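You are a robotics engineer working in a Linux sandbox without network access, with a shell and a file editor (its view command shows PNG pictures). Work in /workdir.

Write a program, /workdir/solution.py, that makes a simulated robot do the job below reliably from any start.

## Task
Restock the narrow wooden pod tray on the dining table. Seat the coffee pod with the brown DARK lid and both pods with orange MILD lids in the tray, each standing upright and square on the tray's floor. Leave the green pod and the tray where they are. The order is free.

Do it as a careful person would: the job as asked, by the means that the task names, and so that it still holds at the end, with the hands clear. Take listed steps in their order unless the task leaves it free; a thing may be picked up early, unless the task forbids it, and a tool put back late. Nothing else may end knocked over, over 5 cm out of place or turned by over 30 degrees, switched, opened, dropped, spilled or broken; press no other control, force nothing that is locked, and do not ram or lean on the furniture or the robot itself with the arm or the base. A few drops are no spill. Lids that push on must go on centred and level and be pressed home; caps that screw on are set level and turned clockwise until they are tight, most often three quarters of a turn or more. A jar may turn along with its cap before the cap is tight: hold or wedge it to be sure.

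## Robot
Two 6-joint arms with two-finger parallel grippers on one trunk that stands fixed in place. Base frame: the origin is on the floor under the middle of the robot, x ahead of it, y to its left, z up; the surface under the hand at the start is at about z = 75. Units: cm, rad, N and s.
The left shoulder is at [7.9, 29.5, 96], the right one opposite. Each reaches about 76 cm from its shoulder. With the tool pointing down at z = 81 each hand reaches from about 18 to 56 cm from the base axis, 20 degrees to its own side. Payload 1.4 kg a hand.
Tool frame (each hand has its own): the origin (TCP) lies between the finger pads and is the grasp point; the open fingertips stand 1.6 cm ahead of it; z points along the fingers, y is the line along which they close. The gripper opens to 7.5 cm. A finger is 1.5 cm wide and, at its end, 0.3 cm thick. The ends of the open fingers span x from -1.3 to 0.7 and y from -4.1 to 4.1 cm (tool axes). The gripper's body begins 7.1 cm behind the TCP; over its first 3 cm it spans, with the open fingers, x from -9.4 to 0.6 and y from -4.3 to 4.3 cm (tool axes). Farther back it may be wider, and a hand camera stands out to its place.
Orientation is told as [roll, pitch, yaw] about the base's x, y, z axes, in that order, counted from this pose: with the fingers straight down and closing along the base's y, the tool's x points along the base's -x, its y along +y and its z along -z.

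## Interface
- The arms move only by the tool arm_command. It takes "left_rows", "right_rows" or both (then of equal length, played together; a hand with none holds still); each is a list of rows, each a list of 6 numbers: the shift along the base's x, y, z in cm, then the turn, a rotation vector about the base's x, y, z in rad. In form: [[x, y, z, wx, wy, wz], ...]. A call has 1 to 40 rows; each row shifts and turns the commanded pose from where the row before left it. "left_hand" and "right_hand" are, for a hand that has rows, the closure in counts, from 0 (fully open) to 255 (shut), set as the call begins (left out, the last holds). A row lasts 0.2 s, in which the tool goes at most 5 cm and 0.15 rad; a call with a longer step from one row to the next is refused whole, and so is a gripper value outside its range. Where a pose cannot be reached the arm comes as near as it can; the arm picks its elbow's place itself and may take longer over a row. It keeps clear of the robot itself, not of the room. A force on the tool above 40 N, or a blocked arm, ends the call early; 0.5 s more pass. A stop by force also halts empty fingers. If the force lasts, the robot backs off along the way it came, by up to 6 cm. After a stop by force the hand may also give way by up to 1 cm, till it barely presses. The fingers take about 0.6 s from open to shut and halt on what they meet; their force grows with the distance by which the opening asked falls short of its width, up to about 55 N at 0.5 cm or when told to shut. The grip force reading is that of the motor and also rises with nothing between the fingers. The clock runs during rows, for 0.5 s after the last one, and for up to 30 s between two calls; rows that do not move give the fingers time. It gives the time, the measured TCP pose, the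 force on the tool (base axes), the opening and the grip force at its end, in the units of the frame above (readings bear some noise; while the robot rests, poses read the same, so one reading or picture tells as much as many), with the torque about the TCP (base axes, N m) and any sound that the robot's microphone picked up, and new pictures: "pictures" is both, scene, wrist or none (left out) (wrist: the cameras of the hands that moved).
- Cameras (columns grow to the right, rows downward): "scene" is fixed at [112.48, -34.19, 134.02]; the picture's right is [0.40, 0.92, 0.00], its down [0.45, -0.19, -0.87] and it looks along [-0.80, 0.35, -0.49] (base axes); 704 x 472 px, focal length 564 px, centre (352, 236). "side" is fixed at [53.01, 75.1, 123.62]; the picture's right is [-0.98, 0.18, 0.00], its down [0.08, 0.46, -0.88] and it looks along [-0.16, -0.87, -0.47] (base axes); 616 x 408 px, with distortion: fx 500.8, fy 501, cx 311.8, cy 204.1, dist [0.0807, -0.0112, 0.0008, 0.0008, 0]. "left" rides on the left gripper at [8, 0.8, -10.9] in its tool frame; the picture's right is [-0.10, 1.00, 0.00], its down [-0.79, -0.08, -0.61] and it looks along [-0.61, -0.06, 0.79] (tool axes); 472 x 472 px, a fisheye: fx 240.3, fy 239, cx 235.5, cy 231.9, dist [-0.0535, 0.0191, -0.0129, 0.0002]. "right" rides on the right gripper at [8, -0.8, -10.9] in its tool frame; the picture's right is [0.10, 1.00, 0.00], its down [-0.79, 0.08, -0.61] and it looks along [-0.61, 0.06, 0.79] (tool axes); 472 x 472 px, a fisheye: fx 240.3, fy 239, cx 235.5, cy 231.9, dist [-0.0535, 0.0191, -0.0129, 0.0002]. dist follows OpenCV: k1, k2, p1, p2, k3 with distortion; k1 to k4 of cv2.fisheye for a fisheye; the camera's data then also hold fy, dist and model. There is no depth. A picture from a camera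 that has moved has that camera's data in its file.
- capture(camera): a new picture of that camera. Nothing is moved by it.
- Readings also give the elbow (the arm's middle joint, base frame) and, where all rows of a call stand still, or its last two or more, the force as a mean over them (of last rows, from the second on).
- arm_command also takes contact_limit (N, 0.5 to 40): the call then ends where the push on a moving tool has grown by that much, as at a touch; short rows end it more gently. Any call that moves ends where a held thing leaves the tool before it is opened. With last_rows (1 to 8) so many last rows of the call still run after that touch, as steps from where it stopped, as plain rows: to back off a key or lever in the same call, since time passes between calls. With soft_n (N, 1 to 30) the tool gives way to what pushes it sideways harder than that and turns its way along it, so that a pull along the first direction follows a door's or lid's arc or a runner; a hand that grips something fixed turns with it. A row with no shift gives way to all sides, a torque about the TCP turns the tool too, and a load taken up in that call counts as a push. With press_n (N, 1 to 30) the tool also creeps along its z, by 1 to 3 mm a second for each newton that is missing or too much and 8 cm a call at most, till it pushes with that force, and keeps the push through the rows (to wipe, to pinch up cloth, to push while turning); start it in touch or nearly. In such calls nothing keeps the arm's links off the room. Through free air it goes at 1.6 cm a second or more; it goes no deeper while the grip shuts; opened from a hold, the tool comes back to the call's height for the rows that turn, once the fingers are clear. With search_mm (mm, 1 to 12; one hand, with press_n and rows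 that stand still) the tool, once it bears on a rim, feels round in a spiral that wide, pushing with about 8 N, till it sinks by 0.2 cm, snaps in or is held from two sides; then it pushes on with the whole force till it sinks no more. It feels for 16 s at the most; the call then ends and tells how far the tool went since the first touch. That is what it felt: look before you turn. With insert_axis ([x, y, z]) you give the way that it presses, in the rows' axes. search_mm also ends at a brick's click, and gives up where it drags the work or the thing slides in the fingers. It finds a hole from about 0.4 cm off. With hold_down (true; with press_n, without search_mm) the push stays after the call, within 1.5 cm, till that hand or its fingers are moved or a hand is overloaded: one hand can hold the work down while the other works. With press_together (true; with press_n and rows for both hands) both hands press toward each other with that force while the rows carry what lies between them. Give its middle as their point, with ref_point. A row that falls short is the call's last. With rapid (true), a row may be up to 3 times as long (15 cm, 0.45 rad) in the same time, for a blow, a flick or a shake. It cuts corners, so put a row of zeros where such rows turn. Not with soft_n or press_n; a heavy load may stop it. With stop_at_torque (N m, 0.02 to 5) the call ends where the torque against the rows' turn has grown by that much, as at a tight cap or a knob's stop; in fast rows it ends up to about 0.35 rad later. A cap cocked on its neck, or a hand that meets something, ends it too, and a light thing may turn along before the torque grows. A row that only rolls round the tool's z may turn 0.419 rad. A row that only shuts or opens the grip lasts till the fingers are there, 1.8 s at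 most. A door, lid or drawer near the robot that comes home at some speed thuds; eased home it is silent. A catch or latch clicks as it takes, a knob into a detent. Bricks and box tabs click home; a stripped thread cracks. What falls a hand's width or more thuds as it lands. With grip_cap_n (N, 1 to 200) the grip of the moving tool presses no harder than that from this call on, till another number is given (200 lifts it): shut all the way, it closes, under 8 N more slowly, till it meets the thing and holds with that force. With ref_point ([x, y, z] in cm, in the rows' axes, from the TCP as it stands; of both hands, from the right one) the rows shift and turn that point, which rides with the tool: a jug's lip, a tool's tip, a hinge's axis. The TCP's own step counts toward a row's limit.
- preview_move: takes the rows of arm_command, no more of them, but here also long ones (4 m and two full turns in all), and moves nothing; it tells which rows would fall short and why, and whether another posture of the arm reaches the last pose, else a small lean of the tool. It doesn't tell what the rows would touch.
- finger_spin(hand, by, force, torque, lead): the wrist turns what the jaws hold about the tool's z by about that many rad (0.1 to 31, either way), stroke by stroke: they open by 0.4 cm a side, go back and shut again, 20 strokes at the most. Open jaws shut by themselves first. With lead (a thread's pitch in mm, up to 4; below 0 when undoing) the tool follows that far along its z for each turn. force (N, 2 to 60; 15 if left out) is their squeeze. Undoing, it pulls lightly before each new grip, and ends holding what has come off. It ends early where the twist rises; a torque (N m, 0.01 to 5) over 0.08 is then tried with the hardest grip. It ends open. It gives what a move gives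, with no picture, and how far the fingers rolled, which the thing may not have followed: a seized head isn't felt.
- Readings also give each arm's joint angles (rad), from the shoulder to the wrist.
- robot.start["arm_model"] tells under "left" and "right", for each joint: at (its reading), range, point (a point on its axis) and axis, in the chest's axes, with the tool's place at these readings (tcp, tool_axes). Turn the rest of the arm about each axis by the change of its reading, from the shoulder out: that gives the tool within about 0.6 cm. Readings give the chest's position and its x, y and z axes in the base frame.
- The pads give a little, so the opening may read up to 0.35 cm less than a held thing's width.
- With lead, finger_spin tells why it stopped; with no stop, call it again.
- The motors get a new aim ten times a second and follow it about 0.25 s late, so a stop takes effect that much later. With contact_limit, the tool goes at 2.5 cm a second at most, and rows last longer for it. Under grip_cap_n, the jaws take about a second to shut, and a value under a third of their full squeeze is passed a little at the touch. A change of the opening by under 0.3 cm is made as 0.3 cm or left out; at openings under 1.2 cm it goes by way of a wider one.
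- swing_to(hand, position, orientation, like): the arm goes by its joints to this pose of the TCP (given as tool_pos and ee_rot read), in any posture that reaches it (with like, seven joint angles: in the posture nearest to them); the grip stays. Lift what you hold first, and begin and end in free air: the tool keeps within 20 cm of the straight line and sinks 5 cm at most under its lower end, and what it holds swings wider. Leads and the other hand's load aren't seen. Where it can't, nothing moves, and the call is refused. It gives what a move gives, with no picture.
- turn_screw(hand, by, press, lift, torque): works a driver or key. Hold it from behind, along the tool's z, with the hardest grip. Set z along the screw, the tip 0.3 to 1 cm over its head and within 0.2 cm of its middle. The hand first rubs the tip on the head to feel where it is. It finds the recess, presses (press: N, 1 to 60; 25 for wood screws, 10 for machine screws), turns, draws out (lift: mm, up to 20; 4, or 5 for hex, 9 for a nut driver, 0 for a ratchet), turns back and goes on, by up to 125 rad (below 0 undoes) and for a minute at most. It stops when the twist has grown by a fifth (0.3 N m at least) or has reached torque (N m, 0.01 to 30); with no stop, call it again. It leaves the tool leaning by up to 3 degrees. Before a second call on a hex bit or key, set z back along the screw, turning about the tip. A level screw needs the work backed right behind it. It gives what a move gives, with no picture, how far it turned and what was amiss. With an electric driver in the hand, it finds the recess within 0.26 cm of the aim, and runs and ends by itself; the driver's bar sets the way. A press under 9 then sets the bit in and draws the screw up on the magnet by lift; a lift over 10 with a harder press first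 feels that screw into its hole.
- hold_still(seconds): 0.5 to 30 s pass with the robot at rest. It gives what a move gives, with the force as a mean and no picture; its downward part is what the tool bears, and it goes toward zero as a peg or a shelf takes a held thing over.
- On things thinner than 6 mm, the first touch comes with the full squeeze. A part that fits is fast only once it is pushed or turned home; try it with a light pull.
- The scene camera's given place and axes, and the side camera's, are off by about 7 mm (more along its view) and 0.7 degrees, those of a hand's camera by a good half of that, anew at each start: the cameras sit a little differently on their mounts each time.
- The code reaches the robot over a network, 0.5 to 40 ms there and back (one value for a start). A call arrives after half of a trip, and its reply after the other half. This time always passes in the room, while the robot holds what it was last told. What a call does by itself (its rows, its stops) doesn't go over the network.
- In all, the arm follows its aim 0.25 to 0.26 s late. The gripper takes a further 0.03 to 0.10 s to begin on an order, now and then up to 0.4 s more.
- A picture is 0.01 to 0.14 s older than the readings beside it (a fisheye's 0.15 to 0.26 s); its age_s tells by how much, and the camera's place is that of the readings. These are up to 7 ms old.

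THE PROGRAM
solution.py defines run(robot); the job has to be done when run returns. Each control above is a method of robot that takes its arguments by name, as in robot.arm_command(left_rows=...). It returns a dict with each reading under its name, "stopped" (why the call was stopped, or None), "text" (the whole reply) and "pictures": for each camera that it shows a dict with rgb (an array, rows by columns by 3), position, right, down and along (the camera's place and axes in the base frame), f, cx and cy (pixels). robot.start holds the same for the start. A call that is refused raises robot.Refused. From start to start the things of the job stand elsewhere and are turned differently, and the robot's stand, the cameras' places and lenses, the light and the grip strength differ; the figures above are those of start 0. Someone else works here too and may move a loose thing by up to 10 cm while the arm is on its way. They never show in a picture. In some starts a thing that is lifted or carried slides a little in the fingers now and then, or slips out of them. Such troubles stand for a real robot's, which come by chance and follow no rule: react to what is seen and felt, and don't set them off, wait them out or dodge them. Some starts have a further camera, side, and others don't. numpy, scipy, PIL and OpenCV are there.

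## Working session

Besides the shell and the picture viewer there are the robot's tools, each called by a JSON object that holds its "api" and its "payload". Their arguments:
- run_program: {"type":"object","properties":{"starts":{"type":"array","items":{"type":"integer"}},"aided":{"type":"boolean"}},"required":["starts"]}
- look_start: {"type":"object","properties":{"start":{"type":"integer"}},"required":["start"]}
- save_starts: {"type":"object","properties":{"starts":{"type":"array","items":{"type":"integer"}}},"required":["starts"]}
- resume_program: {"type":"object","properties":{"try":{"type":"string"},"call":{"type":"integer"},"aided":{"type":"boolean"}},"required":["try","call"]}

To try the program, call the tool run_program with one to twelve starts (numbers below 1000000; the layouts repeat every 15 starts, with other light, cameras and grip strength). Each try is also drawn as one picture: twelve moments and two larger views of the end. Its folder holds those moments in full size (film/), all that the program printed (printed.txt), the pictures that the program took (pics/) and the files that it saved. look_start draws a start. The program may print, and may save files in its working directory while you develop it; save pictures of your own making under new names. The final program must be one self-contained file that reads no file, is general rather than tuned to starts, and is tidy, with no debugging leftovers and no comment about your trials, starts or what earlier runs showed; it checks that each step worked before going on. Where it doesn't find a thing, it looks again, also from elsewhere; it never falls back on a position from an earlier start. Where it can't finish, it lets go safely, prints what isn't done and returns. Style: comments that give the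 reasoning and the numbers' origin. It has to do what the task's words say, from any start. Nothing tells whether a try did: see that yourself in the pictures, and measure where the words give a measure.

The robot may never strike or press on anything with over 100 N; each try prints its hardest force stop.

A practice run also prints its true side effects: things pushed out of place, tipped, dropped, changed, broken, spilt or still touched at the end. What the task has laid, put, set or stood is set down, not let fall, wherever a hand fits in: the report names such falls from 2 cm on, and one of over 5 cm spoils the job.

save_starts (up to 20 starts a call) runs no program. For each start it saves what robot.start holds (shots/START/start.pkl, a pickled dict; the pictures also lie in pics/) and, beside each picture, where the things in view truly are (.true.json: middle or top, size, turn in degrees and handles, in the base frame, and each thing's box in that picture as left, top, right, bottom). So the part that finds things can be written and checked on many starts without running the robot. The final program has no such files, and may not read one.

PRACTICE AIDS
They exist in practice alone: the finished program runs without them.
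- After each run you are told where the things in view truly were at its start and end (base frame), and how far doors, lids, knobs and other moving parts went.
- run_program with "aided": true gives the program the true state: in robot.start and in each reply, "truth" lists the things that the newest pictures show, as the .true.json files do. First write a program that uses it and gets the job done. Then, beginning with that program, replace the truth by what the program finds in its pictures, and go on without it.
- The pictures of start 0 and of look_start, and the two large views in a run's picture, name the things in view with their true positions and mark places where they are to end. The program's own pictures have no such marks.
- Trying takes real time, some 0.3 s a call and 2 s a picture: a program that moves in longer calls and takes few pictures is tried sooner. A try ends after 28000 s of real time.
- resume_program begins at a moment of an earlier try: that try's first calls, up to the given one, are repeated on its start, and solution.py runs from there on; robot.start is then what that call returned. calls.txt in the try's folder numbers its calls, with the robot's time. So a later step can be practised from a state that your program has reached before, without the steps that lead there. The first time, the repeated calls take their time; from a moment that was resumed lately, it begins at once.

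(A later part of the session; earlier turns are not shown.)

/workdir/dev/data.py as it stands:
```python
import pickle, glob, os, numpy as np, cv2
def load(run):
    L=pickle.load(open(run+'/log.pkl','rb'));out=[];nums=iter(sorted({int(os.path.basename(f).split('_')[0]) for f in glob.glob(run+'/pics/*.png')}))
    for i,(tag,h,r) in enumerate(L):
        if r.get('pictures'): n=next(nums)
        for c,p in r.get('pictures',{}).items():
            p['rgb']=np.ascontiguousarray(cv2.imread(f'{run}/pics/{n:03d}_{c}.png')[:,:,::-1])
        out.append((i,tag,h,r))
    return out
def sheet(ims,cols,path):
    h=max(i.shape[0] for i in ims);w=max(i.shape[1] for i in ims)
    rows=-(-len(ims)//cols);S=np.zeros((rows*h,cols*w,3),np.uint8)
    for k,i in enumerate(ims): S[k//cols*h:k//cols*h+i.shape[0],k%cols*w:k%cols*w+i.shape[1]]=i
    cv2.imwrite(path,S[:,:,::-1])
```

```bash
cd /workdir; cat dev/t.sh dev/replay.py; cat dev/rep.py | head -60; sed -n 815,1135p dev/sol.py
```

```text
OMP_NUM_THREADS=1 python3 /workdir/dev/replay.py "$@" | sed 's/np.float64//g;s/array//g;s/(\[/[/g;s/\])/]/g;s/  */ /g;s/\[ /[/g' | cut -c1-170
import sys,os,glob,pickle,json;sys.path.insert(0,'/workdir/dev')
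import numpy as np,cv2
from data import sheet
import importlib.util
np.set_printoptions(precision=2,suppress=True,linewidth=200)
def module(path):
    sp=importlib.util.spec_from_file_location('m',path);m=importlib.util.module_from_spec(sp);sp.loader.exec_module(m);return m
class Lazy(dict):
    def __missing__(s,k):
        if k!='rgb': raise KeyError(k)
        return np.ascontiguousarray(cv2.imread(s['file'])[:,:,::-1])
def load(run,rgb=True):
    L=pickle.load(open(run+'/log.pkl','rb'));nums=iter(sorted({int(os.path.basename(f).split('_')[0]) for f in glob.glob(run+'/pics/*.png')}))
    for n,kw,r in L:
        if r.get('pictures'):
            if not kw.get('extra') or kw['own']: k=next(nums)
            for c,p in r['pictures'].items():
                if kw.get('extra'): k=next(nums)
                while not os.path.exists(f'{run}/pics/{k:03d}_{c}.png'): k=next(nums)
                p['file']=f'{run}/pics/{k:03d}_{c}.png'
                r['pictures'][c]=Lazy(p)
    return L
KEEP=None
class End(BaseException): pass
class Fake:
    class Refused(Exception): pass
    def __init__(s,L,cb=None): s.log=[[0,{}]];s.L=L;s.i=0;s.start=L[0][2];s.cb=cb;s.truth={}
    def __getattr__(s,n):
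        def call(**kw):
            s.i+=1
            if s.i>=len(s.L): raise End('log ends')
            m,k,r=s.L[s.i]
            if m!=n or set(k)!=set(kw) or k.get('camera')!=kw.get('camera'): raise End(f'diverged at {s.i}: {m} {list(k)} vs {n} {list(kw)}')
            if 'refused' in r: raise s.Refused(r['refused'])
            if s.cb: s.cb(s.i,n,k,r)
            return r
        return call
def draw(v,things,label=''):
    im=v.lens['rgb'].copy()
    for t in things:
        if t is None: continue
        pts=t.outline(t.local(v.eye()))[0];ok=t.on_edge if len(t.on_edge)==len(pts) else np.ones(len(pts),bool)
        for u,o in zip(v.project(t.world(pts)),ok):
            if np.isfinite(u).all() and abs(u).max()<2000: cv2.circle(im,tuple(np.round(u).astype(int).tolist()),1,(0,0,255) if o else (255,0,0),-1)
    cv2.putText(im,str(label),(5,20),0,.6,(255,0,255),2);return im
def trace(run,lo=0,hi=9999,code=None,quiet=False):
    """replay with prints; returns pictures with overlays by call number"""
    M=module(code or os.environ.get('CODE') or (run+'/solution.py' if os.path.exists(run+'/solution.py') else '/workdir/dev/sol.py'));L=load(run);views={};out=[]
    def say(*a):
        if lo<=rb.i<=hi and not quiet: print(rb.i,*a)
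    def cb(i,n,k,r):
        if i>max(hi,int(os.environ.get('UPTO',9999))): raise End('enough')
        if n=='hold_still':
            for h in last:
                p=np.array(r[h+'_tool_pos'])
                if np.abs(p-last[h]).max()>.1: say(h[0],'settled by',p-last[h])
                last[h]=p
        if n=='arm_command':
            h='left' if 'left_rows' in k else 'right';d=np.sum(k[h+'_rows'],0)[:3];p=np.array(r[h+'_tool_pos']);old=last.get(h,p);last[h]=p
            say(h[0],'cmd',d,'got',p-old,'at',p,'F',r[h+'_force'],'w',r[h+'_gripper_width'],r['stopped'] or '')
        for t in r.get('truth',[]) if r.get('pictures') else []:
            if 'tray' in t['name']:
                c=np.array(t.get('centre',t.get('top'))[:2]);o=rb.truth.get('tray')
                if o is not None and np.linalg.norm(c-o[0])>.15: say('   TRUE tray moved',o,c,t['yaw'])
                rb.truth['tray']=(c,t['yaw'])
    last={};rb=Fake(L,cb)
    fit0,look0,desc0,nm0=M.fit,M.look,M.descend,M.Planner.next_move
    def note(v,things):
        if not lo<=getattr(v,'call',rb.i)<=hi or (KEEP is not None and getattr(v,'call',rb.i) not in KEEP): return
        views.setdefault(rb.i if not hasattr(v,'call') else v.call,(v,{}))[1].update({id(t):t for t in things if t is not None})
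    init0=M.View.__init__
    def init(s,*a,**k): init0(s,*a,**k);s.call=rb.i;note(s,[])
    M.View.__init__=init
    depth=[0]
    def look(v,*a,**k):
        depth[0]+=1;s=look0(v,*a,**k);depth[0]-=1;note(v,s.pods+[s.tray])
        say('   look',v.call,'fix',v.fix*[57.3,57.3,1],'tray',s.tray and (s.tray.origin[:2],round(np.degrees(s.tray.yaw())),round(s.tray.support(),2)),*[f'{p.colour[0]}{p.origin[:2]}'+(f'L{np.degrees(p.lean()):.0f}' if p.lean()>.02 else '') for p in s.pods]);return s
    def fit(v,things,*a,**k):
        res=fit0(v,things,*a,**k)
        if not depth[0] and not isinstance(things[0],M.Fingers):
            note(v,things);t=things[0];say('      fit',type(t).__name__,t.origin,f'sup {t.support():.2f} n {t.on_edge.sum()} lean {np.degrees(np.arccos(min(t.axes[2,2],1))):.0f} fix',v.fix*[57.3,57.3,1])
        return res
    def nm(s,*a,**k):
        m=nm0(s,*a,**k);say('   plan',m and (m.name,round(m.cost,1),m.pod.origin,m.goal.origin,np.degrees([*m.grip,*m.put]).round()));return m
    M.look=look;M.fit=fit;M.Planner.next_move=nm;M.print=lambda *a:say('PRINT',*a)
    try: M.run(rb) if not hasattr(M,'_run') else M._run(rb)
    except End as e: print('END',e)
    return M,L,views
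if __name__=='__main__':
    a=sys.argv;KEEP=[int(i) for i in a[4].split(',')] if len(a)>4 else [];M,L,views=trace(a[1],int(a[2]),int(a[3]))
    if len(a)>4:
        ims=[draw(views[int(i)][0],views[int(i)][1].values(),i) for i in a[4].split(',')];sheet(ims,3,'/workdir/dev/m0.png')
import pickle,numpy as np
np.set_printoptions(precision=2,suppress=True,linewidth=200)
R=pickle.load(open('dev/rows.pkl','rb'));print('dt',np.mean([r['dt'] for r in R]),max(r['dt'] for r in R))
for kind in('fixed','hand'):
    for tag in('start','park','high','near','over','low','up'):
        Q=[r for r in R if r['tag']==tag and (r['cam'] in('scene','side'))==(kind=='fixed')]
        if not Q: continue
        e=np.array([np.linalg.norm(p[2]) for r in Q for p in r['pods']]);te=np.array([[np.linalg.norm(r['tray'][0]),abs(r['tray'][1]),r['tray'][2]] for r in Q if r['tray']])
        print(kind,tag,len(Q),'pods',len(e),'err',np.percentile(e,[50,90,100]),'>4:',(e>4).sum(),'miss',sum(len(r['miss']) for r in Q),'| tray',len(te),np.percentile(te[:,:2],[50,100],axis=0).T.ravel(),te[:,2].min().round(2),'fix',np.std([r['fix']*[57.3,57.3,1] for r in Q],0))
    return Scene(known.tray, pods[:count] + known.coloured("green"))

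# ------------------------------------------------------------------ the hands

OPEN_WIDTH = 7.5
RELEASE_WIDTH = 6.2     # frees the rim by 0.8 cm a side, and stays clear of the next pod
NARROW_WIDTH = 5.2      # frees it by 0.3 cm a side, with fingertips that still fit into the tray
GRIP_FORCE = 10         # N: ample for a pod of some grams, and easy on its thin cup
# The lid's middle in the tool's frame. The rim then bears on the middle of the
# pads, and the fingertips stay 0.9 cm above the tray's wall.
GRIP = np.array([-0.35, 0.0, -0.6])
LOW_GRIP = np.array([-0.35, 0.0, 0.3])  # for a fallen pod: the fingertips stay 0.5 cm above the table
# With the TCP here, a held pod passes 3.3 cm above the others: a stretched arm dips by up
# to 2.7 cm where its elbow turns back. Any higher, and a pod that slips out bounces farther.
CLEAR_Z = 87.4
STILL = (0.0,) * 6                      # a row that does not move
PARK = (33.0, 38.0, 98.0, -0.3, 0.2)    # x, y, z, yaw, tilt: aside, with a view of the table

# One finger's outline as the hand's camera sees it, in the tool's frame with y
# counted from the finger's inner face: up the inner edge, over the tip, and
# down the outer edge. The tip is given; the slopes are measured in pictures.
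FINGER_EDGE = np.array([[-3.1, 0, -2.0], [-0.8, 0, 1.6], [0.55, 0, 1.6], [0.55, 0.28, 1.6], [0.55, 0.95, -1.5]])
FINGER_BASE = np.array([[0.6, 2.2, -5.5], [0.6, 0, -7.0], [-7.0, 0, -5.5], [-7.0, 2.2, -5.5]])


class Fingers(Thing):
    """Both fingers, in a frame that has the tool's axes and the camera as its origin."""

    colour = "finger"

    def __init__(self, hand):
        # Given: the camera sits about 4 mm and 0.4 degrees off on its mount.
        super().__init__(hand.position + hand.axes @ hand.camera_origin, hand.axes, [0.4] * 3 + [0.007] * 3)
        self.edges = [(FINGER_EDGE + [0, hand.width / 2, 0]) * [1, s, 1] - hand.camera_origin for s in (1, -1)]

    def outline(self, eye):
        points, along, inside = [], [], []
        for edge in self.edges:
            for a, b, count in zip(edge, edge[1:], (12, 5, 3, 14)):
                points += list(a + (b - a) * ((np.arange(count) + 0.5) / count)[:, None])
                along += [unit(b - a)] * count
                inside += [(edge[0] + edge[2] + edge[-1]) / 3] * count
        return np.array(points), np.array(along), np.array(inside), False


def tool_axes(yaw, tilt):
    """The tool heads along yaw, with its fingers leaning ahead by tilt and its jaws level."""
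    return Rotation.from_euler("ZY", np.stack([yaw, np.negative(tilt)], -1)).as_matrix() @ TOOL_DOWN


def grip_place(pod, axes):
    """Where the TCP goes to grip this pod, by its rim unless that is on the table."""
    if not pod.fallen():
        return pod.origin - axes @ GRIP
    point = pod.origin if pod.lean() < 2.3 else pod.middle()
    # In the tray that point is 0.8 cm above the walls. It is taken 0.5 cm from the
    # tips, toward their lower corner, which then just clears the walls at any tilt.
    tips = 0.8 * axes[..., 2] + (0.23 - 0.4 * axes[..., 2:, 0]) * axes[..., 0]
    return point - axes @ LOW_GRIP - tips * ramp(pod.bottom() - TABLE_Z, 0.15, 0.35)


def wrist_of(name, position, axes):
    """The wrist's place from the shoulder's. These lengths and the next are from robot.start["arm_model"]."""
    return position - 16.63 * axes[..., 2] - 4.4 * axes[..., 0] - [6, 30 * SIDE[name], 96]


def joint_margins(name, position, axes):
    """How far the arm is from each of its limits at these poses, in rad or in tenths of the cm of stretch.

    It has a swing about the vertical; shoulder, elbow and wrist in one plane; then a lean and a roll.
    """
    wrist = wrist_of(name, position, axes)
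    swing = np.arctan2(wrist[..., 1], wrist[..., 0])
    rest = turn(-swing[..., None] * UP) @ axes @ TOOL_DOWN
    pitch, roll = np.arctan2(rest[..., 0, 2], rest[..., 2, 2]), np.arctan2(rest[..., 1, 0], rest[..., 1, 1])
    lean = np.arcsin(np.clip(rest[..., 1, 2], -1, 1))
    out = np.hypot(wrist[..., 0], wrist[..., 1]) - 2 + 7.4 * np.sin(pitch)
    up = wrist[..., 2] + 7.4 * np.cos(pitch)
    span, upper, fore = np.hypot(out, up), 26.4, 25.22
    shoulder = (np.pi / 2 - np.arctan2(up, out)
                - np.arccos(np.clip((upper ** 2 + span ** 2 - fore ** 2) / (2 * upper * span), -1, 1)))
    elbow = np.pi + 0.24 - np.arccos(np.clip((upper ** 2 + fore ** 2 - span ** 2) / (2 * upper * fore), -1, 1))
    return np.array([(upper + fore - span) / 10, shoulder + 1.53, 3.05 - elbow,
                     1.53 - abs(pitch + np.pi - shoulder - elbow), 1.53 - abs(lean), 2.05 - abs(roll)])


def within_reach(name, path, axes):
    """This path, bowed toward the shoulder where it would overstretch the arm.

    A straight elbow magnifies the joints' friction into a force stop, and may
    not bend again. So 1.3 cm of stretch is kept in hand, and 0.5 down at the pods.
    """
    inward = -unit(wrist_of(name, path, axes) * [1, 1, 0])
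    pulls = np.arange(0, 14, 0.1)
    spare = np.interp(path[:, 2], [81, 87], [0.05, 0.13])
    # A pull is only worth making where it gains a fifth of what it gains in stretch.
    costs = [np.maximum(spare - joint_margins(name, path + pull * inward, axes), 0).sum(0) + 0.02 * pull
             for pull in pulls]
    return path + pulls[np.argmin(costs, 0), None] * inward


class Hand:
    """One arm's readings and moves, and the pod that it holds.

    Rows shift the commanded pose, which the tool trails by up to a centimetre.
    Each move is counted from the measured pose, so the next one takes up what
    the last one left.
    """

    def __init__(self, robot, name):
        self.robot, self.name = robot, name
        self.read(robot.start)
        picture = robot.start["pictures"][name]
        self.camera_origin = (np.array(picture["position"]) - self.position) @ self.axes
        self.camera_axes = self.axes.T @ np.array([picture[k] for k in ("right", "down", "along")]).T
        self.calibrated = self.parked = self.resting = False
        self.fix = None         # the correction of its view at the last grip
        self.load = None        # the held pod, in the tool's frame
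        self.taken_at = None    # the pod's place, the yaw and the tilt at the last grip
        self.top_heavy = False  # that pod had fallen over
        self.calibrate(picture)

    def read(self, reply):
        self.position = np.array(reply[self.name + "_tool_pos"], float)
        self.axes = Rotation.from_euler("xyz", reply[self.name + "_ee_rot"]).as_matrix() @ TOOL_DOWN
        self.width, self.squeeze = reply[self.name + "_gripper_width"], reply[self.name + "_gripper_force"]
        self.yaw = np.arctan2(-self.axes[0, 1], self.axes[1, 1])
        self.tilt = np.arctan2(self.axes[:, 2] @ heading(self.yaw), -self.axes[2, 2])

    def finger_corners(self):
        corners = np.vstack([FINGER_EDGE, FINGER_BASE]) + [0, self.width / 2, 0]
        return [self.position + (corners * [1, s, 1]) @ self.axes.T for s in (1, -1)]

    def tips_z(self, view):
        """How high the fingertips' lowest corner is, by this view's correction."""
        position, axes = view.corrected(self.position, self.axes)
        return position[2] + (FINGER_EDGE @ axes[2]).min()

    def calibrate(self, picture):
        """Find where the camera truly sits on the hand, from how it sees the fingers."""
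        view = View(picture, self)
        view.fix = view.expected = view.doubt = np.zeros(3)
        fingers = Fingers(self)
        fit(view, [fingers], (1.2, 0.8, 0.5, 0.3, 0.15, 0.15), np.zeros_like(view.hidden))
        if fingers.support() > 0.7:
            self.camera_origin = self.camera_origin + fingers.local(view.origin)
            self.camera_axes = fingers.axes.T @ view.axes
            self.calibrated = True

    def settle(self):
        """Wait till the arm rests. It swings on after a move, and a picture is up to 0.26 s old."""
        for _ in range(4):
            if self.resting:
                break
            position, axes = self.position, self.axes
            self.read(self.robot.hold_still(seconds=0.5))
            self.resting = np.abs(self.position - position).max() < 0.1 and np.abs(self.axes - axes).max() < 0.005

    def view(self):
        """A new picture from this hand's camera."""
        self.settle()
        picture = self.robot.capture(camera=self.name)["pictures"][self.name]
        if not self.calibrated and self.load is None:
            self.calibrate(picture)
        return View(picture, self)

    def command(self, rows, **options):
        self.parked = self.resting = False
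        rows = np.array(rows, float).tolist()
        for first in range(0, len(rows), 40):
            reply = self.robot.arm_command(**{self.name + "_rows": rows[first:first + 40]}, **options)
            self.read(reply)
            if reply["stopped"]:
                raise Setback(f"the {self.name} arm was stopped ({reply['stopped']})")

    def follow(self, path, axes, turns):
        """Go through these places, at which the turns give the tool these axes. Gives the last aim."""
        path = within_reach(self.name, path, axes)
        rows = np.c_[np.diff([self.position, *path], axis=0), turns]
        parts = np.linalg.norm(rows[:, :3], axis=1).astype(int) // 5 + 1    # a row is 5 cm at most
        self.command([*np.repeat(rows / parts[:, None], parts, 0), STILL])
        if np.linalg.norm(path[-1] - self.position) > 5.0:      # friction explains up to 3.5 cm
            raise Setback(f"the {self.name} arm fell short of its aim")
        return path[-1]

    def go(self, position, yaw, tilt, step):
        """Move there, at most step cm a row. The yaw runs the way that the wrist's range allows."""
        shift, yaw, tilt = position - self.position, yaw - self.yaw, tilt - self.tilt
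        # The soft joints overshoot at a sudden stop, so the speed rises and falls as a sine.
        count = int(np.pi / 2 * max(np.linalg.norm(shift) / step, np.hypot(yaw, tilt) / 0.11)) + 1
        done = (1 - np.cos(np.linspace(0, np.pi, count + 1))) / 2
        axes = tool_axes(self.yaw + done * yaw, self.tilt + done * tilt)
        turns = Rotation.from_matrix(axes[1:] @ axes[:-1].transpose(0, 2, 1)).as_rotvec()
        # The jaws' own small slant is taken out along the way.
        turns += np.clip(Rotation.from_matrix(axes[0] @ self.axes.T).as_rotvec() / count, -0.02, 0.02)
        return self.follow(self.position + done[1:, None] * shift, axes[1:], turns)

    def shift(self, by, step):
        count = int(np.linalg.norm(by) / step) + 1
        self.follow(self.position + np.linspace(by / count, by, count), self.axes, np.zeros((count, 3)))

    def clear_z(self):
        """CLEAR_Z, as this arm reads it."""
        return CLEAR_Z - (0.0 if self.fix is None else self.fix[2])

    def rise(self):
        """Go straight up till the hand, and what it holds, clear every pod."""
        for _ in range(2):
            if self.position[2] < self.clear_z() - 1.2:
                # Friction keeps back about 1 cm.
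                self.shift((self.clear_z() - self.position[2] + 1.0) * UP, 2.0)

    def set_opening(self, width):
        self.command([STILL] * 3, **{self.name + "_hand": round(255 * (1 - width / OPEN_WIDTH))},
                     grip_cap_n=GRIP_FORCE)

    def grip(self):
        """Shut on a pod. A sound grip reads within 15 % of the force asked, or more; a weak one is made anew."""
        self.set_opening(0.0)
        if self.grips_pod() and self.squeeze < 0.85 * GRIP_FORCE:
            self.set_opening(NARROW_WIDTH)
            self.set_opening(0.0)

    def release(self, sunk=0.0):
        """Let go. The fingertips may have to come up by sunk cm to clear the tray's walls.

        That is so if the pod has slid deeper into the hand. Opened between the
        walls, the fingers would wedge and take the tray along. So they just free
        the rim, come up, and only then open further.
        """
        self.load = None
        for _ in range(5):
            width = NARROW_WIDTH if sunk > 0 else RELEASE_WIDTH
            self.set_opening(width)
            if self.width < width - 0.12:       # free fingers come twice as near as this
                self.set_opening(max(self.width - 0.6, 2 * POD_RADIUS + 0.1))
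                sunk = max(sunk, 0.8)
            if sunk <= 0:
                return
            top, sunk = self.position[2] + sunk, 0.0
            for _ in range(4):                  # friction swallows the first centimetre or two
                if self.position[2] < top:
                    self.shift((top - self.position[2] + 0.6) * UP, 0.5)
        raise Setback(f"the {self.name} hand does not open")

    def visit(self, x, y, z, yaw, tilt):
        """Go to a pose that is given for the left hand, or to its mirror image."""
        self.rise()
        side = SIDE[self.name]
        self.go(np.array([x, y * side, z]), yaw * side, tilt, 4.0)

    def park(self):
        if not self.parked:
            self.visit(*PARK)
            self.parked = True

    def grips_pod(self):
        """The rim is 4.6 cm wide, the cup's middle 3.9, and the pads give up to 0.35 cm."""
        return 3.3 < self.width < 5.0

    def held_pod(self, view):
        """Where this view shows the held pod to be, which may have slid in the fingers."""
        if not self.grips_pod():
            raise Setback("the pod slipped out")
        # Any lower, and the tray's wall may hide its foot.
        if self.carried(view).bottom() > TABLE_Z + TRAY_SIZE[2] + 0.5:
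            self.load = self.find_load(view)
        return self.carried(view)

    def find_load(self, view):
        """Fit the held pod in the tool's frame, in which the camera stands still."""
        view, load = copy.copy(view), self.load
        view.origin, view.axes, view.hidden = self.camera_origin, self.camera_axes, view.fingers
        view.fix = view.expected = view.doubt = np.zeros(3)
        best = (0.7, load)      # a right fit scores 1 to 2; with none, the pod is taken to be as it was
        # The pads let it slide up or down, or swing about the jaws' line, and little else.
        changes = list(itertools.product((0, 0.9, -0.9), (0, 0.3, -0.3)))
        if self.top_heavy:      # its own weight may swing it right round
            changes += [(0, s * swing) for swing in np.arange(0.6, 3.1, 0.3) for s in (1, -1)]
        for drop, swing in changes:
            pod = HeldPod(load.origin - drop * self.axes[2], "warm", turn([0, swing, 0]) @ load.axes,
                          (0.3, 0.08, 0.4, 0.02, 0.08, 0.02))
            fit(view, [pod], (0.8, 0.5, 0.3, 0.2, 0.15))
            moved = np.linalg.norm([pod.origin - load.origin, pod.foot() - load.foot()], axis=1).sum()
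            score = pod.support() + match(view, pod, 0.1)[0] - 0.15 * min(moved, 1) - 0.25 * (abs(swing) > 0.5)
            best = max(best, (score, pod), key=lambda pair: pair[0])
            if best[0] > 1.5:
                break
        return best[1]

    def carried(self, view):
        """The held pod, by this view's correction as it stands."""
        position, axes = view.corrected(self.position, self.axes)
        return Pod(position + axes @ self.load.origin, "warm", axes @ self.load.axes)


# --------------------------------------------------------------- the planning

# The tool's poses that are tried for each grip and set-down. A far place is only
# reached with the fingers leaning outward; past these tilts the hand meets the table.
YAWS, TILTS = np.radians(np.arange(-150, 151, 7.5)), np.radians(np.arange(-40, 56, 5))
POSE_YAW, POSE_TILT = (grid.ravel() for grid in np.meshgrid(YAWS, TILTS))
POSES = tool_axes(POSE_YAW, POSE_TILT)
SLOTS = np.linspace(-7.8, 7.8, 11)      # along the tray; the last leaves 1.6 cm to its end
SPACING = 5.6                           # the least between two pods' middles: 1 cm of air
HOLDS = np.radians(np.arange(-180, 180, 2.5))   # ways to hold a pod: the tilt at which it is then upright
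HOVER = 10.0                            # a grip begins this far above its place

# grip and put are (yaw, tilt); seats tells whether the goal is in the tray.
Move = namedtuple("Move", "cost name pod goal grip put seats", defaults=[True])


def hand_balls(width):
    """The hand at this opening as balls (x, y, z, radius) in the tool's frame."""
    balls = []
    for z in np.arange(1.6, -7.2, -0.87):       # the fingers widen and thicken toward the body
        back = np.interp(-z, [-1.6, 1, 3, 5, 5.7], [-1.1, -2.3, -3.8, -6, -8.5])
        thick = np.interp(-z, [-1.6, 5.7], [0.35, 2.3])
        balls += [(x, s * (width / 2 + y), z, 0) for x in np.linspace(back, 0.7, int(2 + (0.7 - back) / 1.3))
                  for s in (1, -1) for y in (0, thick)]
    balls += [(x, y, z, 0) for x in (-9.4, -4.4, 0.6) for y in (-4.3, -2, 0, 2, 4.3) for z in (-7.1, -10.1)]
```

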